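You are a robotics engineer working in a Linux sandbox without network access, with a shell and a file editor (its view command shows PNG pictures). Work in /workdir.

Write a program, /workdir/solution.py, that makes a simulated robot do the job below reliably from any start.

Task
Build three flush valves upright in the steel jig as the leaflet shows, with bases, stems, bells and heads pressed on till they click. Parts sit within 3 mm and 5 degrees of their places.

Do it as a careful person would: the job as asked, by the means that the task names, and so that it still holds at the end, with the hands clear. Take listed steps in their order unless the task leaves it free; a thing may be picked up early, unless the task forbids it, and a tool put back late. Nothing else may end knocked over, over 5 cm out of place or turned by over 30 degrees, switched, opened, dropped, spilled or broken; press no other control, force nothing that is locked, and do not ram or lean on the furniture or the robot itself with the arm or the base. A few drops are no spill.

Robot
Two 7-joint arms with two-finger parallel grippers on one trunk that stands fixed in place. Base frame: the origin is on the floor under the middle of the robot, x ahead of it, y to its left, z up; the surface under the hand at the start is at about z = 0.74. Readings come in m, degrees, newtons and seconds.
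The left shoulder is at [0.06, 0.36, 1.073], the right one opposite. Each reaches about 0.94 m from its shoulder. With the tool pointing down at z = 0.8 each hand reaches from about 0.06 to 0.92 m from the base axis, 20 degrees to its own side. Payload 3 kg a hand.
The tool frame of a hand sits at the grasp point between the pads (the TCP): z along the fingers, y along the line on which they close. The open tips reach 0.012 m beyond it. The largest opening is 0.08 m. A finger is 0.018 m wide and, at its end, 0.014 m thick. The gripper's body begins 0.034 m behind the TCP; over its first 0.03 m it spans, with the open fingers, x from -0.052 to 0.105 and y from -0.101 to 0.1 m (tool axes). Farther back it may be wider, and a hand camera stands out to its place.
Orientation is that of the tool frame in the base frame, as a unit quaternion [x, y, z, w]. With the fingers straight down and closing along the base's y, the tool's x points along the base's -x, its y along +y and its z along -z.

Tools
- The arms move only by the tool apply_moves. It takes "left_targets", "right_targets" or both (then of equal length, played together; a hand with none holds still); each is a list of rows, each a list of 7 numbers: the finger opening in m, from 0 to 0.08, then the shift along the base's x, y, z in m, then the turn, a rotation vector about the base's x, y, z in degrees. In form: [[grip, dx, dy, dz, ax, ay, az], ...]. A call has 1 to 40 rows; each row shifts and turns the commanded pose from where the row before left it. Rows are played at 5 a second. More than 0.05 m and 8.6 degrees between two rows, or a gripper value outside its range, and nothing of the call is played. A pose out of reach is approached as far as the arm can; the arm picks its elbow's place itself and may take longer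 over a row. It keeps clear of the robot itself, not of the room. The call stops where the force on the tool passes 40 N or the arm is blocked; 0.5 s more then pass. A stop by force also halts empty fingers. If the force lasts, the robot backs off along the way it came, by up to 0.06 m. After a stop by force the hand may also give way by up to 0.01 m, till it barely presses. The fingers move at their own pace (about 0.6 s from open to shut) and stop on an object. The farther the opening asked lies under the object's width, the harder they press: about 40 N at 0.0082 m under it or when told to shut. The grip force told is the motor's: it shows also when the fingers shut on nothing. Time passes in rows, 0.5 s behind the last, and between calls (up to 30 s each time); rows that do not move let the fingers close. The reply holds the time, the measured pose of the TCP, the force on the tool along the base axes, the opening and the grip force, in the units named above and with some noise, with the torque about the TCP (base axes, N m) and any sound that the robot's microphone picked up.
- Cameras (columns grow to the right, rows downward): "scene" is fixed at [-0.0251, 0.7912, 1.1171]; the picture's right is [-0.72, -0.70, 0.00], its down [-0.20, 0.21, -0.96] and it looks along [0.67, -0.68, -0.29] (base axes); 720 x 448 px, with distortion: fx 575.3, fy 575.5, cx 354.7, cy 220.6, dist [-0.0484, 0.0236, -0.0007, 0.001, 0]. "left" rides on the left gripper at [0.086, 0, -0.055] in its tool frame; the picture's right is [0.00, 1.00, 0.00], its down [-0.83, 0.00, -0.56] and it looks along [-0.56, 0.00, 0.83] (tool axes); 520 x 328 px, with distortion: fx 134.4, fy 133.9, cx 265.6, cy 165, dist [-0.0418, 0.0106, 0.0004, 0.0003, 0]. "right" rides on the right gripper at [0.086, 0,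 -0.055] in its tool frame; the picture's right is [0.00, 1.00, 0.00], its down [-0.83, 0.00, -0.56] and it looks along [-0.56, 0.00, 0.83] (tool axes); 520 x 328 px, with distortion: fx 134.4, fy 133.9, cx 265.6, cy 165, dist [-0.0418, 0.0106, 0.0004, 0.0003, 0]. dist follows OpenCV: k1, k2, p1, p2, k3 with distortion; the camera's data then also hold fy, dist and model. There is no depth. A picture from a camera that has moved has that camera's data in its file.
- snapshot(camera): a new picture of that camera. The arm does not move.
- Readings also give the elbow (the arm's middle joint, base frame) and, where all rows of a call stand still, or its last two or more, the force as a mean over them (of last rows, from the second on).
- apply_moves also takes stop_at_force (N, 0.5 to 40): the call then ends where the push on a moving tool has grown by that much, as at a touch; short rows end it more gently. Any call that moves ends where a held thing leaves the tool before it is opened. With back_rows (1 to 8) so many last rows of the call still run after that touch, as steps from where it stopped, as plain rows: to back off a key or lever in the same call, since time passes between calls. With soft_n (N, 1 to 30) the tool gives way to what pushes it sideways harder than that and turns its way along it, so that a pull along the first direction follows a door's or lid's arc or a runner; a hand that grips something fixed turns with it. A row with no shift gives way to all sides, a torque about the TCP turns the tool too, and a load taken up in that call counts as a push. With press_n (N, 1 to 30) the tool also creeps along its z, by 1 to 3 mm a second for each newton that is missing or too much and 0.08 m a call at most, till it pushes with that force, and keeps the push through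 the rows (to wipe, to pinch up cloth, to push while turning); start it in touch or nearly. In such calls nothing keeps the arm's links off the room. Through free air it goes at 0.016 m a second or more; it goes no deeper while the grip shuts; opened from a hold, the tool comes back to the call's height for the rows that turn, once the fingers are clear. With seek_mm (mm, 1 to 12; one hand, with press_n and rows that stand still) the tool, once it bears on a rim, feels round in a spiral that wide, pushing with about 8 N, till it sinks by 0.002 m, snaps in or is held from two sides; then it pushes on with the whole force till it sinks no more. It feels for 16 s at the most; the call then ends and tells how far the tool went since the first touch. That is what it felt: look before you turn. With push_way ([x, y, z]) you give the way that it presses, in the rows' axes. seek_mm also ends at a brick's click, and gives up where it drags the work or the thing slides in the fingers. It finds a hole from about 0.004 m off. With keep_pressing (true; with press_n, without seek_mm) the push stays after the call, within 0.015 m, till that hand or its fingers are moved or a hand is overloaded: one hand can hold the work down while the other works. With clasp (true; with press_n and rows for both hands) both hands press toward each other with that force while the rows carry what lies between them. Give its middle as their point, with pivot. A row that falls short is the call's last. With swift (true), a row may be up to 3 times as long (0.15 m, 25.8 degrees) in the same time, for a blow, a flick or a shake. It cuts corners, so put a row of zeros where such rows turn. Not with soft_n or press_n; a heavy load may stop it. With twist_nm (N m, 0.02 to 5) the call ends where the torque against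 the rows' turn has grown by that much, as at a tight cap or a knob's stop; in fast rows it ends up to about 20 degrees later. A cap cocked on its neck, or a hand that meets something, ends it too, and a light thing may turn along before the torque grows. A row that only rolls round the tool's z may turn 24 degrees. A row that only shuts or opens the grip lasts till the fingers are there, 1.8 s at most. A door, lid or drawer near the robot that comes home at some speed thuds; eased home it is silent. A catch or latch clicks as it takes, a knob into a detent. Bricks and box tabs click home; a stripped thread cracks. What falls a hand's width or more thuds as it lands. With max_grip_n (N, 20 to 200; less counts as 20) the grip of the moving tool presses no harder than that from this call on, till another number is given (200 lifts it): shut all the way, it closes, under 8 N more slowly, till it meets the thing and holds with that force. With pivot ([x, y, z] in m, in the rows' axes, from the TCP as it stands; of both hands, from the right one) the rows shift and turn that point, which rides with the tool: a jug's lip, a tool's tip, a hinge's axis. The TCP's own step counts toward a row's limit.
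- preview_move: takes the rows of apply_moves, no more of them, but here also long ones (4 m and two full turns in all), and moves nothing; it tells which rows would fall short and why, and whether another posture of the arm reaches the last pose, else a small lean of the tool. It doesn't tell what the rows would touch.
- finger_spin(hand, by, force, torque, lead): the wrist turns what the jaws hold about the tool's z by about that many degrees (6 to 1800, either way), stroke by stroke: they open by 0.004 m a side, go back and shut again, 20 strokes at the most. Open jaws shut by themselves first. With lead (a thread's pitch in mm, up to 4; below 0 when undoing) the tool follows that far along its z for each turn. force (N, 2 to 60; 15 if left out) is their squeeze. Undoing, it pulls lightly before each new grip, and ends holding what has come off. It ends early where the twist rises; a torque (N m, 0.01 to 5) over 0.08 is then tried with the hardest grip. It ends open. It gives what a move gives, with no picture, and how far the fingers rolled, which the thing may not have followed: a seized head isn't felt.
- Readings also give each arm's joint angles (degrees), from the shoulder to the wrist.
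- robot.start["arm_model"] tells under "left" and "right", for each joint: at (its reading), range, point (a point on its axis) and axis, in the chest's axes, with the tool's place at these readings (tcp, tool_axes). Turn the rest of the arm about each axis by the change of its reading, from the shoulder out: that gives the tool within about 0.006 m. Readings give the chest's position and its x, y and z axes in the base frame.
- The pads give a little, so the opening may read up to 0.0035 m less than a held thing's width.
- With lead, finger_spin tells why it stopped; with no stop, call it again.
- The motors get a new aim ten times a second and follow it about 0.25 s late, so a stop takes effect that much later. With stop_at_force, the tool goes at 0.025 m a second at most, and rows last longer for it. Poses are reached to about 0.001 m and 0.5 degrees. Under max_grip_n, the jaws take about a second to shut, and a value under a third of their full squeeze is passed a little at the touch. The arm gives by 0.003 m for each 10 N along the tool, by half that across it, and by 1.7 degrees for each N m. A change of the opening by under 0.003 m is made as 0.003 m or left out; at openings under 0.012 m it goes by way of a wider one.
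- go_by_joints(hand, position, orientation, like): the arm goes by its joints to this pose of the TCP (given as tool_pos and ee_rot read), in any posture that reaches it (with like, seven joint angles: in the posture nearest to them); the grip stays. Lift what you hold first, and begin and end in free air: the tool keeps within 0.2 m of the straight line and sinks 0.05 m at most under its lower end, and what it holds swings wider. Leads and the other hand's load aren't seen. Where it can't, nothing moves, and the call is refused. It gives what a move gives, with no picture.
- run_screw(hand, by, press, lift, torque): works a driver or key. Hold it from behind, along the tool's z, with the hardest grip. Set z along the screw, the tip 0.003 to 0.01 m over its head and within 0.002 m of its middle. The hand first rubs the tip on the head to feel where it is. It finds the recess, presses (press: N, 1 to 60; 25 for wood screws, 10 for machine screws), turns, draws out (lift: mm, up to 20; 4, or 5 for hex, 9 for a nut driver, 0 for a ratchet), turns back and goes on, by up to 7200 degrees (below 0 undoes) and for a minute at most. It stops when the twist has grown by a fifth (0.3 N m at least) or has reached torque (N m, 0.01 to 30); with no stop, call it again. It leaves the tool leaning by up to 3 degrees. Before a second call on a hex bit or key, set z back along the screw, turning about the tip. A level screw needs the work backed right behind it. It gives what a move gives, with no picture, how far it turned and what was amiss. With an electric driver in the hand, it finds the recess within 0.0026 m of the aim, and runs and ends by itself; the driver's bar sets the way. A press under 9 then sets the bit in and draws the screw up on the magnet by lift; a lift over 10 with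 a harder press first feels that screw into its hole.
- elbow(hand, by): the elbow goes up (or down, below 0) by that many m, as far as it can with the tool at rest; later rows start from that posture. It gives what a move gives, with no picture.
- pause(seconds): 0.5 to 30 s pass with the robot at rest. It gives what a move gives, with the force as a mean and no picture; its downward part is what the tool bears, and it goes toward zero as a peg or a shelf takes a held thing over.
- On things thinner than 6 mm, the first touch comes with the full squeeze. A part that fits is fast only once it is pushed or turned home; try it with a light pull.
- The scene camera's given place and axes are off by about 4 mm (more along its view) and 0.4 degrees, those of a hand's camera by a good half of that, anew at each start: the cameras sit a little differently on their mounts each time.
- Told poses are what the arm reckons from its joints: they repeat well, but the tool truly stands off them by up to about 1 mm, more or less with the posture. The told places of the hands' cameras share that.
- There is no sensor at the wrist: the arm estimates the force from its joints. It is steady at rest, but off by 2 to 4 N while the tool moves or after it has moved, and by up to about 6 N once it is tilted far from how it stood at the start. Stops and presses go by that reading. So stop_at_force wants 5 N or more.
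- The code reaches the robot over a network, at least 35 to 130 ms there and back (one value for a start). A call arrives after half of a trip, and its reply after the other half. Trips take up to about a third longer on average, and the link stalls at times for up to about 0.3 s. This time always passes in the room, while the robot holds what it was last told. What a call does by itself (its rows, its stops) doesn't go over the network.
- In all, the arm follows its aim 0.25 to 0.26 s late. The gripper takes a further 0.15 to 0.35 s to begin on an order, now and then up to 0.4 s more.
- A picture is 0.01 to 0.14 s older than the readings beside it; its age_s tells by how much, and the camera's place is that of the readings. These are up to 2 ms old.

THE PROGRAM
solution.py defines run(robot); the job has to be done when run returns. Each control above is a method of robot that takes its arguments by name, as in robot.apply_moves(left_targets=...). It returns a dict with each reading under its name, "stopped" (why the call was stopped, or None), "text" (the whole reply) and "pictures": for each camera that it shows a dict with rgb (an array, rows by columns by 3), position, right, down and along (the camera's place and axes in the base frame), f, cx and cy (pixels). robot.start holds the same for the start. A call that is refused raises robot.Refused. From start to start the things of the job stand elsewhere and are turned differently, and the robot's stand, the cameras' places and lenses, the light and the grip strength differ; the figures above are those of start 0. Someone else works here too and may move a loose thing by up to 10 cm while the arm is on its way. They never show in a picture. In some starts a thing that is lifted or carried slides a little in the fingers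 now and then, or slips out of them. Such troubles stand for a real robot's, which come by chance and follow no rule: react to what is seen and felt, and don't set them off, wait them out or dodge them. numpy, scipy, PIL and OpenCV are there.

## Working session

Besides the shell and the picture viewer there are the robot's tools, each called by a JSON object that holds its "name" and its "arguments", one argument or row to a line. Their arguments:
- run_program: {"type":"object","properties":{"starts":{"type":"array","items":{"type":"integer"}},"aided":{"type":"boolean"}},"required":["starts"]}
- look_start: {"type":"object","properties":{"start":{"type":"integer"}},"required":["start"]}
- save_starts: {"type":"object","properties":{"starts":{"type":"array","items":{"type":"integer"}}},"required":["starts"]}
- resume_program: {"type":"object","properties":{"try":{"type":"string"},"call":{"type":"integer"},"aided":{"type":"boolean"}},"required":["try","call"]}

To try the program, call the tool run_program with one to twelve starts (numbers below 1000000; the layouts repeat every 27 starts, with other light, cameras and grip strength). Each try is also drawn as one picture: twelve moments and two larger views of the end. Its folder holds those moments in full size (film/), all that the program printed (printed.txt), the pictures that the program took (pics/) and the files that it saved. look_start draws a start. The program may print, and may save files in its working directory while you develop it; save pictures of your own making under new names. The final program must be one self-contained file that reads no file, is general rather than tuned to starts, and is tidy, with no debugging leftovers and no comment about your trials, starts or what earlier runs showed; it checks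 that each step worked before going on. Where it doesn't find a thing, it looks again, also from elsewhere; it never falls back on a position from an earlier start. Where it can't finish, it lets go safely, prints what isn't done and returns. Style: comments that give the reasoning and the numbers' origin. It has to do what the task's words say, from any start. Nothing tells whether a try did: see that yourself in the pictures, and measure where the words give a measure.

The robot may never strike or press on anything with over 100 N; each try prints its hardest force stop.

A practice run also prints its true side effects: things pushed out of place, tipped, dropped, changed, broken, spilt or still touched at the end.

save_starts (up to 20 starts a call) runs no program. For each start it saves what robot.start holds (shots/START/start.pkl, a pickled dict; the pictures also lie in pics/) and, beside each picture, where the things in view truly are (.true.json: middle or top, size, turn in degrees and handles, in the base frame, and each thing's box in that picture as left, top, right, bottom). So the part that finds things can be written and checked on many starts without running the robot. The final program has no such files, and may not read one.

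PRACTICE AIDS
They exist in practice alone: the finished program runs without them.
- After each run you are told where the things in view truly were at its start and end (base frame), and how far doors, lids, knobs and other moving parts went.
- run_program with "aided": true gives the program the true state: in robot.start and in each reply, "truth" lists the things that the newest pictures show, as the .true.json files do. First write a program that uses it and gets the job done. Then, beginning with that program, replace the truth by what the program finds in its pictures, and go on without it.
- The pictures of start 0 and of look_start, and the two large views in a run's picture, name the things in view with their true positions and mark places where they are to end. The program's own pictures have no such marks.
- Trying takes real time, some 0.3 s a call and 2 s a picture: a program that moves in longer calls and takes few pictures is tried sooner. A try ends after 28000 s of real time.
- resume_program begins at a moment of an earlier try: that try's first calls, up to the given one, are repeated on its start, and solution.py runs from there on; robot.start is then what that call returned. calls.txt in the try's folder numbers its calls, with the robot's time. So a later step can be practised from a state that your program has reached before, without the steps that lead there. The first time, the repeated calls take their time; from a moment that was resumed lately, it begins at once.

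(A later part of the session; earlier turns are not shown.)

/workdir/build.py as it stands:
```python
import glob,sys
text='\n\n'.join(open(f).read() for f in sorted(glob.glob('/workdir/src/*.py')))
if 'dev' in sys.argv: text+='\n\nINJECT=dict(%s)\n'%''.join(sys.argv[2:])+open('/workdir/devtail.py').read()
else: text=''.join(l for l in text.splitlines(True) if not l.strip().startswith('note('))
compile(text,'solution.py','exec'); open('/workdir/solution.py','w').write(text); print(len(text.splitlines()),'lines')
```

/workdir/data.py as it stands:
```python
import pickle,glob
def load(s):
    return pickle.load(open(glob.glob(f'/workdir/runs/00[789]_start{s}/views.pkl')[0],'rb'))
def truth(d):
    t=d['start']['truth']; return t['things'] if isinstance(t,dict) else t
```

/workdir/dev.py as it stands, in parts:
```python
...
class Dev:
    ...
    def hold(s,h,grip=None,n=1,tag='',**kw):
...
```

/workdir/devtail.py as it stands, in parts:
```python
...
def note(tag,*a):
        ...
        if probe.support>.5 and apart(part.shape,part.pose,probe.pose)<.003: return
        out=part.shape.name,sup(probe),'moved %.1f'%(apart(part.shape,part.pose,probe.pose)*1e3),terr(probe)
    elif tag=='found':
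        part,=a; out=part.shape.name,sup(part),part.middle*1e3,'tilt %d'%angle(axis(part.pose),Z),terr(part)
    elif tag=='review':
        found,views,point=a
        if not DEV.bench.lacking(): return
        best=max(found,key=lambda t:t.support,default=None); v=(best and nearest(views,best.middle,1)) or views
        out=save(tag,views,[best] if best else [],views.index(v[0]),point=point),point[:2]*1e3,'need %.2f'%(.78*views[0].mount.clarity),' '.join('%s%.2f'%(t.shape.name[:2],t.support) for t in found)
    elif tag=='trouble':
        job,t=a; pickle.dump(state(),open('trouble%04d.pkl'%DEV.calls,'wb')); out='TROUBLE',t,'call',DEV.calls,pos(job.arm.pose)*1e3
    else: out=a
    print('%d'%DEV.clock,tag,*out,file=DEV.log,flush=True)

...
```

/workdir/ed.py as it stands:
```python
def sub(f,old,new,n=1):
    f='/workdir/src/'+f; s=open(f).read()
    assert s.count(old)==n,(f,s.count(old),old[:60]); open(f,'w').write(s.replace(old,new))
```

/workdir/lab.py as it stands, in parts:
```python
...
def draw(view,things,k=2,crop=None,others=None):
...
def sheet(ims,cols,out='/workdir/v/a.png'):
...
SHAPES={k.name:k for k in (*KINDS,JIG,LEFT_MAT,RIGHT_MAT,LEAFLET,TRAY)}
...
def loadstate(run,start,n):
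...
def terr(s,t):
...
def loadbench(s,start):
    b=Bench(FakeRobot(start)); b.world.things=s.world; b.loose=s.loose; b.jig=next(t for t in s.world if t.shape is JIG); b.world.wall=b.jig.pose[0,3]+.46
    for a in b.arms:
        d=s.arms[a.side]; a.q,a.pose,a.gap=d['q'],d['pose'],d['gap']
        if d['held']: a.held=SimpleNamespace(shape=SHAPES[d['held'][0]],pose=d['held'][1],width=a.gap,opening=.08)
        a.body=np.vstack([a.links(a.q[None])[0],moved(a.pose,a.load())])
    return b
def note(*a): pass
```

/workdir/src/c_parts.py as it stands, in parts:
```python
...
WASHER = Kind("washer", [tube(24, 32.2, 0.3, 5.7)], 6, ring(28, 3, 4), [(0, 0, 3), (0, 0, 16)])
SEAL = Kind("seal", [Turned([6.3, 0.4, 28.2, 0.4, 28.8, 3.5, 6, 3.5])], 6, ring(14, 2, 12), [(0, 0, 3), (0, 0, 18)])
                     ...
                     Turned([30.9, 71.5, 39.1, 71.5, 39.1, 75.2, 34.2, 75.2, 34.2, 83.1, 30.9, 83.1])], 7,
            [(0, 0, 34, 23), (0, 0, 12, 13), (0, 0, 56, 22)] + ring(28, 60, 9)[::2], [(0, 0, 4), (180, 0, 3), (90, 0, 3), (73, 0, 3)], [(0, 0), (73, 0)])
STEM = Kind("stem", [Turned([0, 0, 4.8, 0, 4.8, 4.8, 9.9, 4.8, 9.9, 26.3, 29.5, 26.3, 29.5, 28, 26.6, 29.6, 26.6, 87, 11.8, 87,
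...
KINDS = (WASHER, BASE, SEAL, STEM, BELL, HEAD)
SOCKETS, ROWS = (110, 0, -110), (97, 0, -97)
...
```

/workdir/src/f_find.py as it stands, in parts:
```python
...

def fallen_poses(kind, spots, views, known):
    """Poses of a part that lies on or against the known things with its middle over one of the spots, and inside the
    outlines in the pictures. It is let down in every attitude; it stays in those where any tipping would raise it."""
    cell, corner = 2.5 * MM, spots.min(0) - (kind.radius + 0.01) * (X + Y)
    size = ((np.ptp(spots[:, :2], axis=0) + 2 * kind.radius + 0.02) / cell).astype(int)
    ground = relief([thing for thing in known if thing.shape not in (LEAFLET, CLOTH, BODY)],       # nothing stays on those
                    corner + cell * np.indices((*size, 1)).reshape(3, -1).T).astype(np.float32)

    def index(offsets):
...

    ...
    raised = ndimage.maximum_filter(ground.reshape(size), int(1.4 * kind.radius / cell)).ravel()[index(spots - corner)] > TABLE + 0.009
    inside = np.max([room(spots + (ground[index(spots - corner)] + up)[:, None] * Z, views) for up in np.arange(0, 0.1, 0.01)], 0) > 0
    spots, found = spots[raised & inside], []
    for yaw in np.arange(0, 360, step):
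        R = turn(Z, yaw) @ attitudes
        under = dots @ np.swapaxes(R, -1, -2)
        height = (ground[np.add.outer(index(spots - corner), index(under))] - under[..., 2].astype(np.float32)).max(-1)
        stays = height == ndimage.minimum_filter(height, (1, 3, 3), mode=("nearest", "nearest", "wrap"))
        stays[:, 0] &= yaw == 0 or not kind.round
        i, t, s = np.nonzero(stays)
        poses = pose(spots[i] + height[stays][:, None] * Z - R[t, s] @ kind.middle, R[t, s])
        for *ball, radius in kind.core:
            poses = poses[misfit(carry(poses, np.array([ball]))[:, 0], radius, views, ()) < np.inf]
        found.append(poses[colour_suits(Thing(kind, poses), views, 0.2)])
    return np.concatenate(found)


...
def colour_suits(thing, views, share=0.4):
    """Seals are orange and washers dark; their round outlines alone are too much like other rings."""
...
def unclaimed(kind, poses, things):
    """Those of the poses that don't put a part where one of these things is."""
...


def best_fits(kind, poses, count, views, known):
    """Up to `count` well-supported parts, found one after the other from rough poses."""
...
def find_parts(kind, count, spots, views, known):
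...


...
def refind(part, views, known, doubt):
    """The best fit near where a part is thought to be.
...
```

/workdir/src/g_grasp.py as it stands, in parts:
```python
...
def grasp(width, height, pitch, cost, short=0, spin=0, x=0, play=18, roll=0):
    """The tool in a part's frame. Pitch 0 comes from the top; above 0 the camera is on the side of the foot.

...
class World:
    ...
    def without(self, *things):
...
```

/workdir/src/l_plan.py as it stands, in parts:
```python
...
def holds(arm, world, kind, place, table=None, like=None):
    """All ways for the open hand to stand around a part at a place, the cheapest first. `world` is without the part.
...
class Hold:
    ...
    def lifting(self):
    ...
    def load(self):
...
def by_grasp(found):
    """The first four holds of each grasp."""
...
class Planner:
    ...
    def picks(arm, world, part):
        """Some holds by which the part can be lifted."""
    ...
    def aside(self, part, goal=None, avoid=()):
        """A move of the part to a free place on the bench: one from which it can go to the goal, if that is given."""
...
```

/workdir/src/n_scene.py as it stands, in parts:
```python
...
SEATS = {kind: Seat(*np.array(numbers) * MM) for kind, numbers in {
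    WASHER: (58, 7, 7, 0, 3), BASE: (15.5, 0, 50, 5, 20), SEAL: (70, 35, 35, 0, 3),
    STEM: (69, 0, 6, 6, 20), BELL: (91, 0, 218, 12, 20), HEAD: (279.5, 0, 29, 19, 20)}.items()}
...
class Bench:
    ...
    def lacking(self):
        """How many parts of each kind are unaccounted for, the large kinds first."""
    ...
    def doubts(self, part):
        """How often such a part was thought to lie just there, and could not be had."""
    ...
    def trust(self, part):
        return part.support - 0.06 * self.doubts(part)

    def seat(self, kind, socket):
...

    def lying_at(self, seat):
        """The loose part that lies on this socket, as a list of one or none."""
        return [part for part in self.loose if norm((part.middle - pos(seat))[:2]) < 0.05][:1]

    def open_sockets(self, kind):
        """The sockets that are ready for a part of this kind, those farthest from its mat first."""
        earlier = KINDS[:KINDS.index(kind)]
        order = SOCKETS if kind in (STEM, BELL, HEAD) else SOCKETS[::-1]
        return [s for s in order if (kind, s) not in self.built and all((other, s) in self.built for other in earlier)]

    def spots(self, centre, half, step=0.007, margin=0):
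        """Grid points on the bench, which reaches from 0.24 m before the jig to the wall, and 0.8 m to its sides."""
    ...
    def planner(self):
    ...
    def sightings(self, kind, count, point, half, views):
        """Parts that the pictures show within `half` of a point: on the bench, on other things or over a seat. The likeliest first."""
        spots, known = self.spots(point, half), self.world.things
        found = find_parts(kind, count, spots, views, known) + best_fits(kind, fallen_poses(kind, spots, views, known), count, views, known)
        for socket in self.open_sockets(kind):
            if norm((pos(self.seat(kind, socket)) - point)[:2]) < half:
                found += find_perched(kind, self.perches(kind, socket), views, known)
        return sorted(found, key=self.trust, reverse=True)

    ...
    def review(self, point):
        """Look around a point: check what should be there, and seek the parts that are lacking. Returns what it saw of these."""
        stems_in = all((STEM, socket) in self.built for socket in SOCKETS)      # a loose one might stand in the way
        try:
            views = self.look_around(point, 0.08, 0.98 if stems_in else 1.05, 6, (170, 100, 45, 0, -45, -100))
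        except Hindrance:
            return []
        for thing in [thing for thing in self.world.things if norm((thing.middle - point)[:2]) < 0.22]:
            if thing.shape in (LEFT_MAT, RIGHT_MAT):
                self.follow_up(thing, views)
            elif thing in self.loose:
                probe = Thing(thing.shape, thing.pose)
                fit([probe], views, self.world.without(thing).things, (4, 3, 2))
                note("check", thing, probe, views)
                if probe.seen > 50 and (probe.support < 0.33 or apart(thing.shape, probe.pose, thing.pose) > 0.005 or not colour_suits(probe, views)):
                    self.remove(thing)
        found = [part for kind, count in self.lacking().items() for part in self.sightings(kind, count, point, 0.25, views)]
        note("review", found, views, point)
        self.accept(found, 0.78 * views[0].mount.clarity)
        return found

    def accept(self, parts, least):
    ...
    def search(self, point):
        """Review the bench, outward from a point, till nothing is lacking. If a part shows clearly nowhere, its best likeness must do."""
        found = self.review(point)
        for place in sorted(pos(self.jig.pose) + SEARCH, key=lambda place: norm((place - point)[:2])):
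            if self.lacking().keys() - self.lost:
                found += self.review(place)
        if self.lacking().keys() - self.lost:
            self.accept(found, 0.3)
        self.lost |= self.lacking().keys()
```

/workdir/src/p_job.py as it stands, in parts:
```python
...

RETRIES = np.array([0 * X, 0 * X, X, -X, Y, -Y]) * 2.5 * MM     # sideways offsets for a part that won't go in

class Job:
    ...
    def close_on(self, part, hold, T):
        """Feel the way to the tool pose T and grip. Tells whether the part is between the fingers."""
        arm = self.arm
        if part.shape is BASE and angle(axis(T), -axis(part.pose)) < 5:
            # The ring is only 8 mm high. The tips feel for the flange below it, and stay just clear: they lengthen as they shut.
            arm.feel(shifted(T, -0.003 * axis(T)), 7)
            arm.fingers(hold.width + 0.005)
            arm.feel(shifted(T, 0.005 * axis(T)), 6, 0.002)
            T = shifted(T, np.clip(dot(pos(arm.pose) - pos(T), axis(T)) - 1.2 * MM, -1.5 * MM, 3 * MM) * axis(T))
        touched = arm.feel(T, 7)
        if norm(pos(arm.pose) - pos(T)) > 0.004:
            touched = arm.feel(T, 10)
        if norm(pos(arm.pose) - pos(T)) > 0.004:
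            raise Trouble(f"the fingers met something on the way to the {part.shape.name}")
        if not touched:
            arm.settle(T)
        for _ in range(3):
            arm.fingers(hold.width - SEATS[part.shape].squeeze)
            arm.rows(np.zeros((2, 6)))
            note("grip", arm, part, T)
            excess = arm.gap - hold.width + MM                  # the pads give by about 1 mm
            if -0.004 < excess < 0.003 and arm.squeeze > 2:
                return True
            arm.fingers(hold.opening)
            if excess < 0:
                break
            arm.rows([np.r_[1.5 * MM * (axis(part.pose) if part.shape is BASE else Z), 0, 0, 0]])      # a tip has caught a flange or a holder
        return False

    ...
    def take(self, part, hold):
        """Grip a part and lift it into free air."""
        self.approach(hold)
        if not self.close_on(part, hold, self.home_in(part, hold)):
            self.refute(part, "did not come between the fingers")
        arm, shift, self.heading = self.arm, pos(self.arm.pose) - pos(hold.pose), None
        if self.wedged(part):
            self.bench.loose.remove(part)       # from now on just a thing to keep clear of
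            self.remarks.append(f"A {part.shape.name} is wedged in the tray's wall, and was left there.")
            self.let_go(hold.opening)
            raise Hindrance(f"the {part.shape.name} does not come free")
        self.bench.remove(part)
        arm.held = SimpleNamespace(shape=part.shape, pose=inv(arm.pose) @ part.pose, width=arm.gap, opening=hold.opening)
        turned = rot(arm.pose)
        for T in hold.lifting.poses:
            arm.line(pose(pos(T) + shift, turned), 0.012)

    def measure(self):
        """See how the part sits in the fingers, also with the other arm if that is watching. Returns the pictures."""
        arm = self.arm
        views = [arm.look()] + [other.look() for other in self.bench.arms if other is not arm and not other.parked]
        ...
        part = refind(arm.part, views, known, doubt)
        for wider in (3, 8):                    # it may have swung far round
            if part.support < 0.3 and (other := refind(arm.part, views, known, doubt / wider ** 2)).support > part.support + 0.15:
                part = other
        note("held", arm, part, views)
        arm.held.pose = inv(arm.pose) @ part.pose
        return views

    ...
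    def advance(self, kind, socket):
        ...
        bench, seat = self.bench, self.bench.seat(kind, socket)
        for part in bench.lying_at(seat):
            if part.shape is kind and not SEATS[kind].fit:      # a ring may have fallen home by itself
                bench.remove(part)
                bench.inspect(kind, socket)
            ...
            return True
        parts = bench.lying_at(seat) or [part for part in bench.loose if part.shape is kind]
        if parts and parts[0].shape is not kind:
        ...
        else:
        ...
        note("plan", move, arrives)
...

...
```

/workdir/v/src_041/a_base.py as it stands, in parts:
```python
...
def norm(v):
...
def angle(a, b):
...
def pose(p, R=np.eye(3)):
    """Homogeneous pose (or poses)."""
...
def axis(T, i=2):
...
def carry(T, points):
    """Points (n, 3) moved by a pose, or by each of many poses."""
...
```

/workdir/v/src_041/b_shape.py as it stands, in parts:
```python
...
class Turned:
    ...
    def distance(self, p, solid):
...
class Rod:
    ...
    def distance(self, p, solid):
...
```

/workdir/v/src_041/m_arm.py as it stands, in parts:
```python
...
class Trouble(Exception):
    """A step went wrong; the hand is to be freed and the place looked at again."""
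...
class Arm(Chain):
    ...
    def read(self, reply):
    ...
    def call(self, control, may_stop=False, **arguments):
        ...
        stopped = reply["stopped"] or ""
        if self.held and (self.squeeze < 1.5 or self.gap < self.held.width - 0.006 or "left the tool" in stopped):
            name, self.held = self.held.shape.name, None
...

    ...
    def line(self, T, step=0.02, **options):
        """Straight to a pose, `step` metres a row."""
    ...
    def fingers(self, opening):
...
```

{"name": "resume_program", "arguments": {
  "try": "042_start128",
  "call": 221,
  "aided": true
}}

```text
start 128: the program crashed; ended at 326 s after 1 calls; force stops 0; side effects: fv washer1 is still touched; picture: runs/043_start128/film.png
truly, at the start (base frame, m): outlet washer middle [0.467, 0.277, 0.759], turned -90.0 degrees; disc seal middle [0.569, 0.277, 0.76], turned -90.0 degrees; outlet washer middle [0.467, 0.18, 0.759], turned -90.0 degrees; disc seal middle [0.569, 0.18, 0.76], turned -90.0 degrees; outlet washer middle [0.467, 0.083, 0.759], turned -90.0 degrees; disc seal middle [0.569, 0.083, 0.76], turned -90.0 degrees; outlet base middle [0.675, 0.277, 0.787], turned -90.0 degrees; overflow stem middle [0.681, -0.363, 0.866], turned -90.0 degrees; valve bell middle [0.437, -0.236, 0.776], turned -132.0 degrees; lifting head middle [0.516, -0.36, 0.76], turned 25.0 degrees; outlet base middle [0.675, 0.18, 0.787], turned -65.0 degrees; overflow stem middle [0.842, -0.444, 0.764], turned -93.0 degrees; valve bell middle [0.638, -0.5, 0.805], turned 40.0 degrees; lifting head middle [0.459, -0.466, 0.76], turned -90.0 degrees; outlet base middle [0.675, 0.083, 0.787], turned -40.0 degrees; overflow stem middle [0.822, -0.595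, 0.764], turned 85.0 degrees
truly, at the end (base frame, m): outlet washer middle [0.608, -0.075, 0.781], turned -152.0 degrees; disc seal middle [0.569, 0.277, 0.76], turned -90.0 degrees; outlet washer middle [0.59, -0.25, 0.801], turned -180.0 degrees; disc seal middle [0.569, 0.18, 0.76], turned -90.0 degrees; outlet washer middle [0.59, -0.14, 0.801], turned -129.0 degrees; disc seal middle [0.569, 0.083, 0.76], turned -90.0 degrees; outlet base middle [0.675, 0.277, 0.787], turned -90.0 degrees; overflow stem middle [0.681, -0.363, 0.866], turned -90.0 degrees; valve bell middle [0.437, -0.236, 0.776], turned -132.0 degrees; lifting head middle [0.516, -0.36, 0.76], turned 25.0 degrees; outlet base middle [0.675, 0.18, 0.787], turned -65.0 degrees; overflow stem middle [0.842, -0.444, 0.764], turned -93.0 degrees; valve bell middle [0.638, -0.5, 0.805], turned 40.0 degrees; lifting head middle [0.459, -0.466, 0.76], turned -90.0 degrees; outlet base middle [0.675, 0.083, 0.787], turned -40.0 degrees; overflow stem middle [0.822, -0.595, 0.764], turned 85.0 degrees
Traceback (most recent call last):
  File "solution.py", line 5, in run
    show('start', robot.snapshot(camera='right'))
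    ~~~~^^^^^^^^^^^^^^^^^^^^^^^^^^^^^^^^^^^^^^^^^
  File "solution.py", line 4, in show
    print(tag, r['right_tool_pos'], r['right_finger_gap'], r['right_finger_force'], r['stopped'], w)
               ~^^^^^^^^^^^^^^^^^^
KeyError: 'right_tool_pos'
```

```bash
cd /workdir && cat > solution.py <<'E'
def run(robot):
    def show(tag):
        r=robot.snapshot(camera='right')
        w=[(x['centre'],x['tilt'],x.get('size')) for x in (r['truth']['things'] if isinstance(r['truth'],dict) else r['truth']) if 'washer' in x['name'] and abs(x['centre'][1]+.07)<.04]
        print(tag, w)
    show('start')
    for g in (.061,.058,.055,.052):
        r=robot.apply_moves(right_targets=[[g,0,0,0,0,0,0]]*4); print(g, r['right_finger_gap'], r['right_finger_force'])
        show('pic')
    r=robot.apply_moves(right_targets=[[g,0,0,.01,0,0,0]]*6); print(r['stopped'], r['right_finger_gap'], r['right_finger_force'])
    show('lifted')
E
```

```text
(no output)
```

{"name": "resume_program", "arguments": {
  "try": "042_start128",
  "call": 221,
  "aided": true
}}

```text
start 128: the program ran to its end; ended at 334 s after 11 calls; force stops 0; side effects: fv washer1 is still touched; picture: runs/044_start128/film.png
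truly, at the start (base frame, m): outlet washer middle [0.467, 0.277, 0.759], turned -90.0 degrees; disc seal middle [0.569, 0.277, 0.76], turned -90.0 degrees; outlet washer middle [0.467, 0.18, 0.759], turned -90.0 degrees; disc seal middle [0.569, 0.18, 0.76], turned -90.0 degrees; outlet washer middle [0.467, 0.083, 0.759], turned -90.0 degrees; disc seal middle [0.569, 0.083, 0.76], turned -90.0 degrees; outlet base middle [0.675, 0.277, 0.787], turned -90.0 degrees; overflow stem middle [0.681, -0.363, 0.866], turned -90.0 degrees; valve bell middle [0.437, -0.236, 0.776], turned -132.0 degrees; lifting head middle [0.516, -0.36, 0.76], turned 25.0 degrees; outlet base middle [0.675, 0.18, 0.787], turned -65.0 degrees; overflow stem middle [0.842, -0.444, 0.764], turned -93.0 degrees; valve bell middle [0.638, -0.5, 0.805], turned 40.0 degrees; lifting head middle [0.459, -0.466, 0.76], turned -90.0 degrees; outlet base middle [0.675, 0.083, 0.787], turned -40.0 degrees; overflow stem middle [0.822, -0.595, 0.764], turned 85.0 degrees
truly, at the end (base frame, m): outlet washer middle [0.608, -0.074, 0.841], turned -153.0 degrees; disc seal middle [0.569, 0.277, 0.76], turned -90.0 degrees; outlet washer middle [0.59, -0.25, 0.801], turned -180.0 degrees; disc seal middle [0.569, 0.18, 0.76], turned -90.0 degrees; outlet washer middle [0.59, -0.14, 0.801], turned -129.0 degrees; disc seal middle [0.569, 0.083, 0.76], turned -90.0 degrees; outlet base middle [0.675, 0.277, 0.787], turned -90.0 degrees; overflow stem middle [0.681, -0.363, 0.866], turned -90.0 degrees; valve bell middle [0.437, -0.236, 0.776], turned -132.0 degrees; lifting head middle [0.516, -0.36, 0.76], turned 25.0 degrees; outlet base middle [0.675, 0.18, 0.787], turned -65.0 degrees; overflow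 stem middle [0.842, -0.444, 0.764], turned -93.0 degrees; valve bell middle [0.638, -0.5, 0.805], turned 40.0 degrees; lifting head middle [0.459, -0.466, 0.76], turned -90.0 degrees; outlet base middle [0.675, 0.083, 0.787], turned -40.0 degrees; overflow stem middle [0.822, -0.595, 0.764], turned 85.0 degrees
start [([0.608, -0.075, 0.781], 63, [0.064, 0.064, 0.006])]
0.061 0.0614 1.1
pic [([0.608, -0.075, 0.781], 63, [0.064, 0.064, 0.006])]
0.058 0.0575 1.1
pic [([0.608, -0.075, 0.782], 64, [0.064, 0.064, 0.006])]
0.055 0.0552 1.9
pic [([0.608, -0.075, 0.782], 64, [0.064, 0.064, 0.006])]
0.052 0.052 3.0
pic [([0.608, -0.075, 0.781], 65, [0.064, 0.064, 0.006])]
None 0.052 3.0
lifted [([0.608, -0.075, 0.841], 65, [0.064, 0.064, 0.006])]
```

```bash
cd /workdir && ls runs/044_start128/pics | head -20; python - <<'E'
import cv2,glob,numpy as np
f=sorted(glob.glob('runs/044_start128/pics/*right.png'))[-6:]
ims=[cv2.resize(cv2.imread(x)[120:260,180:350],None,fx=2.6,fy=2.6,interpolation=cv2.INTER_CUBIC) for x in (f[0],f[-2],f[-1])]
cv2.imwrite('v/a.png',np.hstack(ims))
E
```

```text
256_right.json
256_right.png
258_right.json
258_right.png
260_right.json
260_right.png
262_right.json
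262_right.png
264_right.json
264_right.png
266_right.json
266_right.png
```

View /workdir/v/a.png

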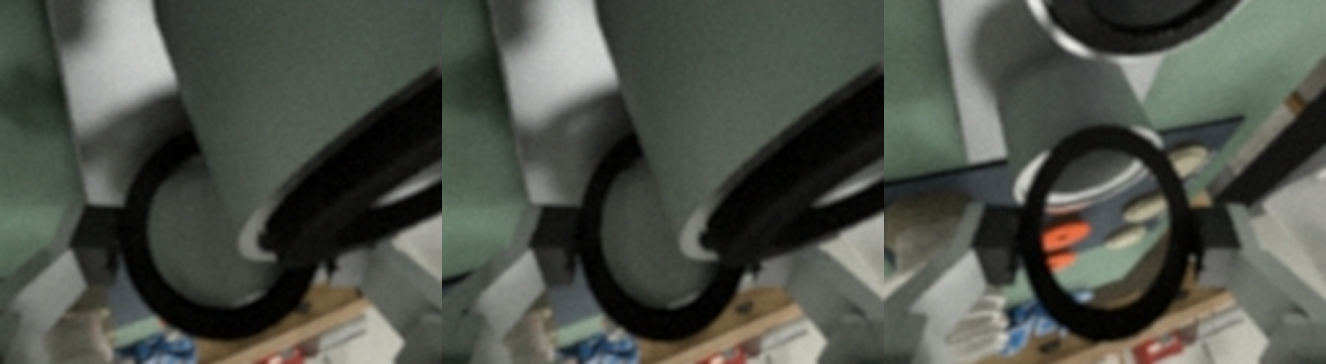

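```bash
cd /workdir && python - <<'E'
import pickle,glob,numpy as np
for r in ('042_start128','042_start130','041_start122'):
    out=[]
    for f in sorted(glob.glob(f'runs/{r}/d*_held.jpg')):
        n=int(f.split('/')[-1][1:4]); d=pickle.load(open(f'runs/{r}/s{n:03d}.pkl','rb'))
        for a in d['arms'].values():
            if a['held'] and a['held'][0] in('washer','seal'): out.append('%d%s%.1f'%(n,a['held'][0][0],a['gap']*1e3))
    print(r,*out)
E
grep -E " (INJECT|found|grip|plan|TROUBLE|inspect|review) " runs/042_start130/log.txt | cut -c1-140 | sed -n '30,200p' | grep -vE "stem|bell|head" | awk '$1>850' | head -40
```

```text
042_start128 3w63.0 4w63.0 5w63.0 9w63.0 13w63.0 14w63.0 15w63.0 112s57.3 116s57.0 121s56.8 122s56.8 123s56.8
042_start130 3w62.8 4w62.8 5w62.8 9w62.8 10w62.8 11w62.8 15w63.1 19w62.9 29w63.0 30w63.0 31w63.0 58s56.9 62s56.5 63s56.4 64s56.4 68s56.4 69s56.4 70s56.4
041_start122 3w63.0 4w63.0 5w63.0 9w63.0 10w63.0 11w63.0 15w63.4 16w63.4 17w63.4 37s56.7 38s56.7 39s56.7 43s57.1 44s57.1 45s57.1 49s57.1 50s57.1 51s57.1
866 inspect #65 seal sup 0.66/57 [-1.5 -4.   0. ] tilt 0.0 err[ 0.1 -0.4 -0.9]/0
866 plan ----- seal left h10 p0 cost 0.5  [618.9 380.3 759.4] call 616 real 957 s
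882 grip gap 56.4 10.8 [ 0.2 -0.4 -0.6 -0.1 -0.2 -0.4] [-0.2 -1.4  0.3]
905 inspect #71 seal sup 0.69/58 [ 1.4 -0.7 -0.3] tilt 0.0 err[ 0.5 -0.  -1.3]/0
905 plan none
930 review #72 [668.5   3.2] need 0.53 se0.55 se0.40
930 found seal sup 0.55/174 [639.6 -49.1 836.8] tilt 0 err[ 1.6  3.9 24.8]/0
930 plan ----- seal right h10 p0 cost 0.8  [639.6 -49.1 836.8] call 667 real 1026 s
955 grip gap 66.2 40.1 [ 0.2  0.2  0.8  0.3 -0.1  0.3] [-1.6  0.5  1. ]
959 grip gap 66.2 39.9 [ 0.4  0.1  1.9  0.2 -0.1  0.3] [ 0.1 -0.3 -1.1]
963 grip gap 55.3 0.0 [ 0.1  0.4  4.4  0.2 -0.   0.3] [-1.2 -0.1  3.6]
965 trouble TROUBLE the seal did not come between the fingers call 693 [641.1 -50.1 848.6]
995 review #75 [641.1 -50.1] need 0.56 se0.69 se0.38
995 found seal sup 0.69/127 [669.    2.7 771.5] tilt 41 err[0.  0.7 0.5]/142
995 plan none
1016 review #76 [669.    2.7] need 0.56 se0.58 se0.41
1048 review #77 [589.8  60.1] need 0.56 se0.60 se0.35
1048 found seal sup 0.60/215 [640.1  60.5 836. ] tilt 0 err[-0.9  0.5 24. ]/0
1048 plan ----- seal left h12 p0 cost 2.6 ASIDE to [531.9 603.1] [640.1  60.5 836. ] call 752 real 1144 s
1065 trouble TROUBLE the seal is not where it was call 759 [639.6  61.3 906.5]
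1097 review #79 [639.6  61.3] need 0.53 se0.55 se0.38
1125 review #80 [589.8  60.1] need 0.53 se0.57
1155 review #81 [889.8  60.1] need 0.53 se0.77 se0.73
1155 found seal sup 0.77/205 [668.9   2.  769.5] tilt 40 err[-0.1  0.  -1.5]/142
1181 grip gap 23.6 40.0 [ 0.4  0.1 -1.3  0.4  0.3 -0.4] [0.7 0.2 1.2]
1263 grip gap 23.9 40.3 [ 0.3  0.3  0.1 -0.2  0.2 -0.4] [-0.1 -1.6  1.1]
1339 grip gap 66.2 40.3 [-0.   0.6  0.4 -0.1 -0.1  0.2] [ 1.1 -0.4  0.6]
1399 grip gap 66.5 40.3 [ 0.   0.3  0.  -0.1  0.1  0.1] [ 0.1 -1.5 -0.6]
1444 grip gap 31.2 40.1 [-0.2  0.  -0.3 -0.3 -0.2  0.1] [-0.5 -0.5  0.8]
1494 grip gap 31.0 40.0 [-0.1 -0.1 -0.2 -0.3 -0.  -0.1] [1.  0.2 1.2]
```

```bash
cd /workdir && for f in runs/0{26,27,29,30,34,36,41,42}_*/log.txt; do awk -v f=$f 'BEGIN{n=0;o=""} / grip gap/{t=$1} / plan -----/{n++} / INJECT /{inj=1} /TROUBLE .*slipped/{ if(!inj) o=o" slip#"n":"$5"+"($1-t)"s"; inj=0} /TROUBLE .*(not where it was call|lies otherwise)/{o=o" mov#"n":"$5} /TROUBLE .*slid too/{o=o" slid#"n":"$5} END{split(f,a,"/"); printf "%s[%d]%s;  ", a[2],n,o}' $f; done | sed 's/_start/:/g' | fold -w 200; echo; grep -B3 -A2 "call 243" runs/042_start130/log.txt | cut -c1-150
```

```text
026:21[18];  027:0[27] slip#5:base+3s slip#12:seal+1s mov#20:bell mov#22:bell;  027:15[13];  027:23[22] mov#19:head;  027:9[22];  029:0[19] slip#5:washer+1s;  029:15[29] mov#13:stem mov#14:stem mov#15
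:stem mov#16:stem mov#17:stem mov#18:stem mov#19:stem;  030:108[25] mov#20:head;  030:121[22] mov#13:stem;  030:131[21] slip#14:bell+3s mov#19:bell;  030:132[19];  034:109[19];  034:110[18];  034:111[
18] mov#15:bell;  034:112[19];  034:113[18];  034:114[18];  036:115[19] slip#8:seal+2s;  036:116[18];  036:117[20];  036:118[19] slip#11:stem+38s;  036:119[20] mov#16:bell;  036:120[19] mov#18:head;  
041:122[19] mov#11:stem;  041:123[19];  041:124[8] slip#2:washer+7s slip#8:base+51s;  041:125[18] slip#1:washer+6s mov#14:stem;  041:126[20] mov#17:head slip#18:head+5s;  041:145[17];  042:127[21] sli
p#15:washer+5s;  042:128[19];  042:129[21] mov#13:base;  042:130[23] slip#3:washer+4s slip#5:washer+3s mov#17:seal;  
347 seen #21 washer sup 0.72 0.72/50 [-0.1 -0.8  0.1 -0.  -0.  -0. ] err[ 0.4 -1.1 -2.2]/8 
350 seen #22 washer sup 0.80 0.77/59 [-0.1 -0.9  0.2 -0.1 -0.  -0. ] err[ 0.5 -1.2 -2.1]/8 
356 grip gap 60.4 2.1 [-0.1  0.3  0.2 -0.1 -0.4 -0. ] [ 1.7 -1.3  0.2]
359 trouble TROUBLE the washer slipped out of the fingers call 243 [586.5 214.5 843.7]
393 furniture left mat sup 0.69/717 [-0.   0.1  0.1]
393 review #23 [586.5 214.5] need 0.53 wa0.78 wa0.77
```

```bash
cd /workdir; grep -E " (review|INJECT) " runs/042_start129/log.txt | head -5 | cut -c1-140;  grep -E " (review|INJECT|found) " runs/042_start130/log.txt | awk '$1>700 && $1<900' | cut -c1-140; cat > t45.py <<'E'
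# t45.py run start n x y z : crops of all views about a point
from lab import *
r,st,n=map(int,sys.argv[1:4]); p=np.array(list(map(float,sys.argv[4:7])))*MM; s=loadstate(r,st,n)
print([(x['name'][-6:],np.round(np.array(x['centre'])*1e3),x['tilt']) for x in s.truth if norm(np.array(x['centre'])-p)<.1])
sheet([draw(v,[],3,(p,130)) for v in s.views],6 if len(s.views)>4 else len(s.views),sys.argv[7] if len(sys.argv)>7 else 'v/a.png')
E
```

```text
159 INJECT washer f 0.57 [498.7 180.  855.9]
199 review #4 [498.8 180.6] need 0.60 wa0.66 wa0.63
222 INJECT washer f 0.70 [614.1 157.5 869.7]
257 review #8 [615.2 158.8] need 0.60 wa0.72 wa0.72 wa0.54 wa0.52
292 review #9 [539.6 209.3] need 0.60 wa0.47
792 INJECT seal f 0.90 [664.4  14.1 867.9]
820 review #59 [664.1  13.4] need 0.53 se0.67 se0.38
820 found seal sup 0.67/110 [668.5   3.2 770.2] tilt 41 err[-0.5  1.2 -0.8]/141
```

```bash
cd /workdir && export OMP_NUM_THREADS=1; python t45.py 42 129 8 682 161 764 v/b1.png; python t45.py 42 130 59 668 3 770 v/b2.png; python -c "
import cv2,numpy as np
cv2.imwrite('v/a.png',np.vstack([cv2.imread('v/b1.png'),cv2.imread('v/b2.png')]))"
```

```text
[('washer', array([658., 194., 778.]), 89), ('t base', array([675., 231., 787.]), 0), ('t base', array([675., 133., 787.]), 0)]
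[('washer', array([640., -50., 801.]), 0), ('c seal', array([669.,   2., 771.]), 141), ('washer', array([640.,  61., 801.]), 0), ('t base', array([640., -50., 797.]), 0), ('t base', array([640.,  61., 797.]), 0)]
```

View /workdir/v/a.png

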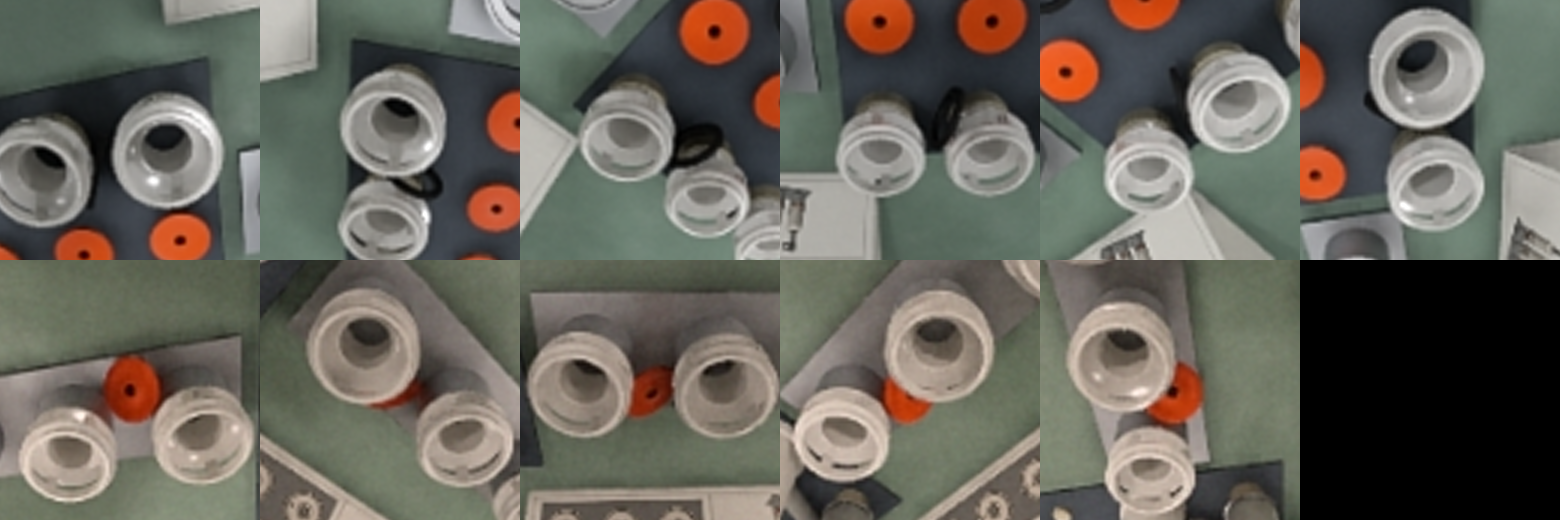

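```bash
cd /workdir && python - <<'E'
from ed import sub
sub('p_job.py','''            if -0.004 < excess < 0.003 and arm.squeeze > 2:
                return True
''','''            if -0.004 < excess < 0.003 and arm.squeeze > FIRM:
                return True
            if part.shape is WASHER and excess < 0:             # off its peg it gives under 0.25 N a mm, so only a picture can tell
                arm.fingers(arm.grip - 0.003)
                return True
''')
sub('p_job.py','''width=arm.gap, opening=hold.opening)
        turned = rot(arm.pose)
        for T in hold.lifting.poses:
            arm.line(pose(pos(T) + shift, turned), 0.012)
''','''width=arm.gap, opening=hold.opening,
                                   firm=arm.squeeze > FIRM)
        turned = rot(arm.pose)
        for T in hold.lifting.poses:
            arm.line(pose(pos(T) + shift, turned), 0.012)
''')
sub('p_job.py','''        for wider in (3, 8):                    # it may have swung far round
            if part.support < 0.3 and (other := refind(arm.part, views, known, doubt / wider ** 2)).support > part.support + 0.15:
                part = other
        note("held", arm, part, views)
''','''        for wider in (3, 8) * arm.held.firm:    # it may have swung far round
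            if part.support < 0.3 and (other := refind(arm.part, views, known, doubt / wider ** 2)).support > part.support + 0.15:
                part = other
        note("held", arm, part, views)
        if not arm.held.firm and (part.support < 0.2 or not colour_suits(part, views[:1])):
            arm.held = None
            raise Trouble(f"the {part.shape.name} is not in the fingers")
''')
sub('p_job.py','''RETRIES = ''','''FIRM = 4                                        # N; a grip reads up to 2 N on nothing, and over 6 N on a rigid part
RETRIES = ''')
sub('m_arm.py','''(self.squeeze < 1.5 or self.gap''','''(self.squeeze < 1.5 * self.held.firm or self.gap''')
E
sed -i 's/width=a.gap,opening=.08)/width=a.gap,opening=.08,firm=True)/' lab.py
ls runs/042_start130/plan*; cat > t46.py <<'E'
from lab import *
r,st,f,name=int(sys.argv[1]),int(sys.argv[2]),sys.argv[3],sys.argv[4]; kind=SHAPES[name]
s=loadstate(r,st,f); b=loadbench(s,st); part=[t for t in b.loose if t.shape is kind][-1]; print(part.middle*1e3,axis(part.pose)); P=b.planner()
G=[];N=[]
for x in (0,8,14,20):
  for p in (-80,-60,-40,-20,0,20,40,60,80):
    for play in (8,18):
      for sh in (4,9):
        G.append(grasp(58,2,p,1,sh,x=x,play=play)); N.append((x,p,play,sh))
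T,w,c,o=map(np.array,zip(*G)); table=SimpleNamespace(pose=T,width=w,cost=c,opening=o)
for arm in b.arms:
    H=holds(arm,P.world.without(part),kind,part.pose,table)
    print(arm.side,len(H),[(N[n],round(min(h.to_take for h in g),1)) for n,g in by_grasp(H).items()])
E
export OMP_NUM_THREADS=1; python t46.py 42 130 plan0645.pkl seal 2>&1 | tail -4
```

```text
runs/042_start130/plan0077.pkl
runs/042_start130/plan0112.pkl
runs/042_start130/plan0147.pkl
runs/042_start130/plan0185.pkl
runs/042_start130/plan0229.pkl
runs/042_start130/plan0266.pkl
runs/042_start130/plan0303.pkl
runs/042_start130/plan0339.pkl
runs/042_start130/plan0386.pkl
runs/042_start130/plan0435.pkl
runs/042_start130/plan0470.pkl
runs/042_start130/plan0508.pkl
runs/042_start130/plan0541.pkl
runs/042_start130/plan0580.pkl
runs/042_start130/plan0616.pkl
runs/042_start130/plan0651.pkl
runs/042_start130/plan0667.pkl
runs/042_start130/plan0715.pkl
runs/042_start130/plan0752.pkl
runs/042_start130/plan0821.pkl
runs/042_start130/plan0878.pkl
runs/042_start130/plan0927.pkl
runs/042_start130/plan0961.pkl
runs/042_start130/plan0996.pkl
runs/042_start130/plan1027.pkl
  File "/workdir/lab.py", line 75, in loadstate
    d=pickle.load(open(f,'rb')); mounts={}
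                  ~~~~^^^^^^^^
FileNotFoundError: [Errno 2] No such file or directory: '/workdir/runs/042_start130/plan0645.pkl'
```

```bash
cd /workdir && export OMP_NUM_THREADS=1; python t46.py 42 130 plan0651.pkl seal 2>&1 | tail -4 | sed 's/np.float64//g' | cut -c1-900
```

```text
[668.5226   3.182  770.2041] [0.2826 0.5979 0.7501]
left 0 []
right 0 []
```

```bash
cd /workdir && for s in 128 129 130; do echo == $s; grep -E " (INJECT|found|plan|TROUBLE) " runs/042_start$s/log.txt | awk '/INJECT base/{on=1} on' | grep -vE "stem|bell|head" | cut -c1-125 | head -19; done
```

```text
== 128
1666 INJECT base f 0.47 [668.1 -69.4 862.1]
1670 trouble TROUBLE the base slipped out of the fingers call 1092 [667.6 -67.4 910.7]
1695 found washer sup 0.85/339 [646.5 -92.1 752.9] tilt 23 err[ 40.5 -19.1 -29.1]/65
1695 found base sup 0.66/613 [ 713.9 -199.   781.4] tilt 179 
1695 plan ----- base right h86 p-78 cost 3.7  [674.6 180.8 788.7] call 1113 real 1546 s
1756 plan ----- base left h89 p0 cost 0.4  [674.5 277.8 788.5] call 1152 real 1600 s
1785 INJECT base f 0.94 [618.  -90.3 875.8]
1788 trouble TROUBLE the base slipped out of the fingers call 1177 [619.  -90.7 923.7]
1819 found washer sup 0.84/262 [644.3 -89.4 753.8] tilt 0 err[ 38.3 -16.4 -28.2]/65
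1819 found base sup 0.72/601 [713.1 -41.  782.2] tilt 179 err[ 45.1  28.  -79.8]/3
1819 plan none
1905 found base sup 0.67/587 [ 713.6 -199.1  781.6] tilt 179 
1975 found base sup 0.72/558 [713.6 -42.3 781.4] tilt 179 err[ 45.6  26.7 -80.6]/3
1975 plan none
2388 found base sup 0.69/610 [ 713.9 -198.9  781.7] tilt 179 
2440 found base sup 0.70/491 [712.8 -41.1 781.4] tilt 179 err[ 44.8  27.9 -80.6]/3
2440 plan ----- seal right h10 p0 cost 0.5  [568.7  83.4 759.3] call 1532 real 2218 s
2477 INJECT seal f 0.60 [592.3  16.6 868.7]
2480 trouble TROUBLE the seal slipped out of the fingers call 1556 [592.9  17.1 877.4]
== 129
2446 INJECT base f 0.95 [ 620.7 -153.8  883.1]
2450 trouble TROUBLE the base slipped out of the fingers call 1512 [ 621.2 -155.1  929.7]
2486 found base sup 0.65/773 [ 685.5 -150.9  774. ] tilt 71 err[-0.5 -1.9 -0. ]/72
2486 plan ----- base left h88 p0 cost 0.5  [693.2 132.9 788.7] call 1536 real 2380 s
2527 INJECT base f 0.85 [ 626.6 -144.3  875.1]
2530 trouble TROUBLE the base slipped out of the fingers call 1563 [ 627.5 -143.7  922.4]
2568 found base sup 0.71/790 [ 622.2 -143.2  795. ] tilt 3 err[-0.8 -1.2 -0. ]/3
2568 found base sup 0.66/741 [ 690.3 -216.4  774.7] tilt 71 err[-0.7 -1.4 -0.3]/72
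2568 plan ----- base left h88 p0 cost 0.5  [688.2 326.8 788.2] call 1588 real 2452 s
2672 trouble TROUBLE the base does not go home call 1675 [ 589.6 -202.7  885.5]
2727 plan ----- base left h89 p0 cost 0.6  [ 622.2 -143.2  795. ] call 1715 real 2661 s
2779 plan ----- seal left h10 p0 cost 0.6  [585.8 228.4 759.4] call 1752 real 2710 s
== 130
527 INJECT base f 1.00 [640.3 -49.8 867.6]
530 trouble TROUBLE the base slipped out of the fingers call 363 [639.8 -50.  914.5]
562 found base sup 0.69/772 [640.3 -50.1 797.2] tilt 0 err[ 0.3 -0.1 -0.8]/0
562 plan ----- base right h88 p0 cost 0.3  [640.3 -50.1 797.2] call 386 real 604 s
602 INJECT base f 0.52 [640.  -50.1 879.2]
605 trouble TROUBLE the base slipped out of the fingers call 413 [639.3 -50.6 927. ]
636 found base sup 0.67/776 [638.6 -50.4 798.6] tilt 0 err[-0.4 -0.4  0.6]/0
636 plan ----- base right h88 p0 cost 0.2  [638.6 -50.4 798.6] call 435 real 672 s
686 plan ----- base left h89 p0 cost 0.2  [724.8 380.3 788.1] call 470 real 729 s
733 plan ----- base left h88 p0 cost 0.2  [724.9 283.3 787.9] call 508 real 784 s
770 plan ----- seal left h10 p0 cost 1.3  [618.8 477.3 759.9] call 541 real 838 s
792 INJECT seal f 0.90 [664.4  14.1 867.9]
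796 trouble TROUBLE the seal slipped out of the fingers call 562 [664.1  13.4 877. ]
820 found seal sup 0.67/110 [668.5   3.2 770.2] tilt 41 err[-0.5  1.2 -0.8]/141
820 plan ----- seal left h10 p0 cost 1.4  [618.8 283.4 759.3] call 580 real 897 s
866 plan ----- seal left h10 p0 cost 0.5  [618.9 380.3 759.4] call 616 real 957 s
905 plan none
930 found seal sup 0.55/174 [639.6 -49.1 836.8] tilt 0 err[ 1.6  3.9 24.8]/0
930 plan ----- seal right h10 p0 cost 0.8  [639.6 -49.1 836.8] call 667 real 1026 s
```

```bash
cd /workdir && ls runs/042_start128/plan1[12]*; cat > t47.py <<'E'
from lab import *
r,st,f,name=int(sys.argv[1]),int(sys.argv[2]),sys.argv[3],sys.argv[4]; kind=SHAPES[name]
s=loadstate(r,st,f); b=loadbench(s,st); P=b.planner(); J=pos(b.jig.pose)
def desc(h):
    T=GRASPS[kind].pose[h.number]; return '%.1f(h%d,%d%s)'%(h.to_take,T[2,3]*1e3,-np.sign(T[2,0]+1e-9)*angle(-Z,axis(T)),'E'*int(abs(T[2,1])>.5))
for part in [t for t in b.loose if t.shape is kind]:
  print((part.middle-J)*1e3,axis(part.pose))
  for arm in b.arms:
    H=holds(arm,P.world.without(part),kind,part.pose); picks=P.picks(arm,P.world,part)
    print(' ',arm.side,len(H),len(picks),*[desc(g[0]) for g in by_grasp(picks).values()])
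  t=time.time(); m=P.aside(part); print('  aside',m and (desc(m.pick),angle(axis(m.place.part.pose),Z)),'%d s'%(time.time()-t))
E
export OMP_NUM_THREADS=1; python t47.py 42 128 $(basename $(ls runs/042_start128/plan1[12]* | sed -n 3p)) base
```

```text
runs/042_start128/plan1113.pkl
runs/042_start128/plan1152.pkl
runs/042_start128/plan1199.pkl
runs/042_start128/plan1282.pkl
[123.7722 -59.2426  41.4351] [ 0.0052  0.0005 -1.    ]
  left 7 7 2.7(h22,140) 3.7(h22,159) 3.9(h22,-159)
  right 28 12 2.2(h22,159) 2.6(h22,-159) 4.0(h22,140)
  aside None 0 s
[122.9849  98.7669  42.2048] [ 0.0083 -0.0027 -1.    ]
  left 59 20 2.2(h22,-159) 2.3(h22,159) 2.3(h22,140) 2.6(h22,-140) 3.0(h22,119)
  right 67 20 2.2(h22,-159) 2.2(h22,159) 2.3(h22,140) 2.7(h22,119) 3.2(h22,-140)
  aside None 1 s
```

```bash
cd /workdir && python - <<'E'
from ed import sub
sub('c_parts.py','(73, 0, 3)], [(0, 0), (73, 0)])','(73, 0, 3)], [(0, 0), (73, 0), (110, 0)])')
s=open('src/n_scene.py').read()
a=s.index('    def lying_at('); b=s.index('    def open_sockets')
s=s[:a]+'''    def in_the_way(self, kind, socket):
        """The loose parts that one of this kind would meet on its way down to a seat, the nearest first."""
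        seat = self.seat(kind, socket)
        swept = carry(seat, kind.dots[::2]) + np.multiply.outer(np.arange(0, SEATS[kind].entry + 0.02, 0.008), Z)[:, None]
        return sorted((part for part in self.loose if part.distance(swept).min() < MM), key=lambda part: norm((part.middle - pos(seat))[:2]))

'''+s[b:]
open('src/n_scene.py','w').write(s)
sub('p_job.py','''        for part in bench.lying_at(seat):
            if part.shape is kind and not SEATS[kind].fit:      # a ring may have fallen home by itself
''','''        for part in bench.in_the_way(kind, socket)[:1]:
            if part.shape is kind and not SEATS[kind].fit and norm(pos(part.pose) - pos(seat)) < 0.015:     # a ring may have fallen home by itself
''')
sub('p_job.py','''        parts = bench.lying_at(seat) or [''','''        parts = bench.in_the_way(kind, socket)[:1] or [''')
sub('n_scene.py','''        spots, known = self.spots(point, half), self.world.things
''','''        spots, known = self.spots(point, half, margin=0.02), self.world.things
''')
E
cat > t48.py <<'E'
# t48.py run start n kind : sightings on a review pickle
from lab import *
r,st,n=map(int,sys.argv[1:4]); kind=SHAPES[sys.argv[4]]; s=loadstate(r,st,n); b=loadbench(s,st)
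for k in KINDS:
    for y in SOCKETS:
        t=[t for t in b.world.things if t.shape is k and t not in b.loose and norm(pos(t.pose)-pos(b.seat(k,y)))<.002]
        if t: b.built[k,y]=t[0]
t0=time.time(); print(b.lacking().get(kind),[(round(float(t.support),2),t.seen,np.round(t.middle*1e3),round(angle(axis(t.pose),Z)),np.round(norm(terr(s,t)))) for t in b.sightings(kind,b.lacking().get(kind,1),s.point,.25,s.views)],'%d s'%(time.time()-t0))
E
export OMP_NUM_THREADS=1; python t48.py 42 129 8 washer | sed 's/np.float64//g;s/array//g'
python - <<'E'
from ed import sub
sub('f_find.py','''        stays[:, 0] &= yaw''','''        stays[:, -1] |= kind in (WASHER, SEAL)                  # a ring may also stand on its edge
        stays[:, 0] &= yaw''')
sub('f_find.py','''def fallen_poses(kind, spots, views, known):''','''def fallen_poses(kind, spots, views, known):''')
sub('n_scene.py','''        found = find_parts(kind, count, spots, views, known) + best_fits(kind, fallen_poses(kind, spots, views, known), count, views, known)
''','''        found = find_parts(kind, count, spots, views, known)
        for beneath in known, [thing for thing in known if not isinstance(thing.shape, Kind)]:         # it may have got under a part's flange
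            found += best_fits(kind, unclaimed(kind, fallen_poses(kind, spots, views, beneath), [t for t in known if t not in beneath]), count, views, known)
''')
E
python t48.py 42 129 8 washer | sed 's/np.float64//g;s/array//g'
```

```text
2 [(0.72, 338, ([500., 182., 758.]), 19, (2.0)), (0.72, 334, ([500., 182., 757.]), 18, (2.0)), (0.54, 33, ([463., 234., 742.]), 0, (66.0)), (0.42, 247, ([464., 235., 757.]), 8, (64.0))] 5 s
2 [(0.72, 338, ([500., 182., 758.]), 19, (2.0)), (0.72, 338, ([500., 182., 758.]), 19, (2.0)), (0.72, 334, ([500., 182., 757.]), 18, (2.0)), (0.58, 216, ([659., 195., 777.]), 93, (2.0)), (0.54, 33, ([463., 234., 742.]), 0, (66.0)), (0.53, 264, ([471., 325., 758.]), 23, (nan))] 9 s
```

```bash
cd /workdir && python - <<'E'
from ed import sub
sub('n_scene.py','''        return part.support - 0.06 * self.doubts(part)
''','''        """A found part's support, less where little of it shows or it has proved false before."""
        return part.support * part.seen / (part.seen + 30) - 0.06 * self.doubts(part)
''')
sub('n_scene.py','0.78 * views[0].mount.clarity','0.72 * views[0].mount.clarity')
sub('n_scene.py','''        if self.lacking().keys() - self.lost:
            self.accept(found, 0.3)
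''','''        for part in found:
            part.support -= 0.2 * norm((part.middle - point)[:2])       # it has hardly gone far
        if self.lacking().keys() - self.lost:
            self.accept(found, 0.27)
''')
E
sed -i 's/\.78\*views/.72*views/' devtail.py
python build.py dev washer=.6,base=.6,seal=.6,stem=.6,bell=.6,head=.6,max=1 && python names.py
```

```text
2265 lines
undefined set()
unused {'face'}
```

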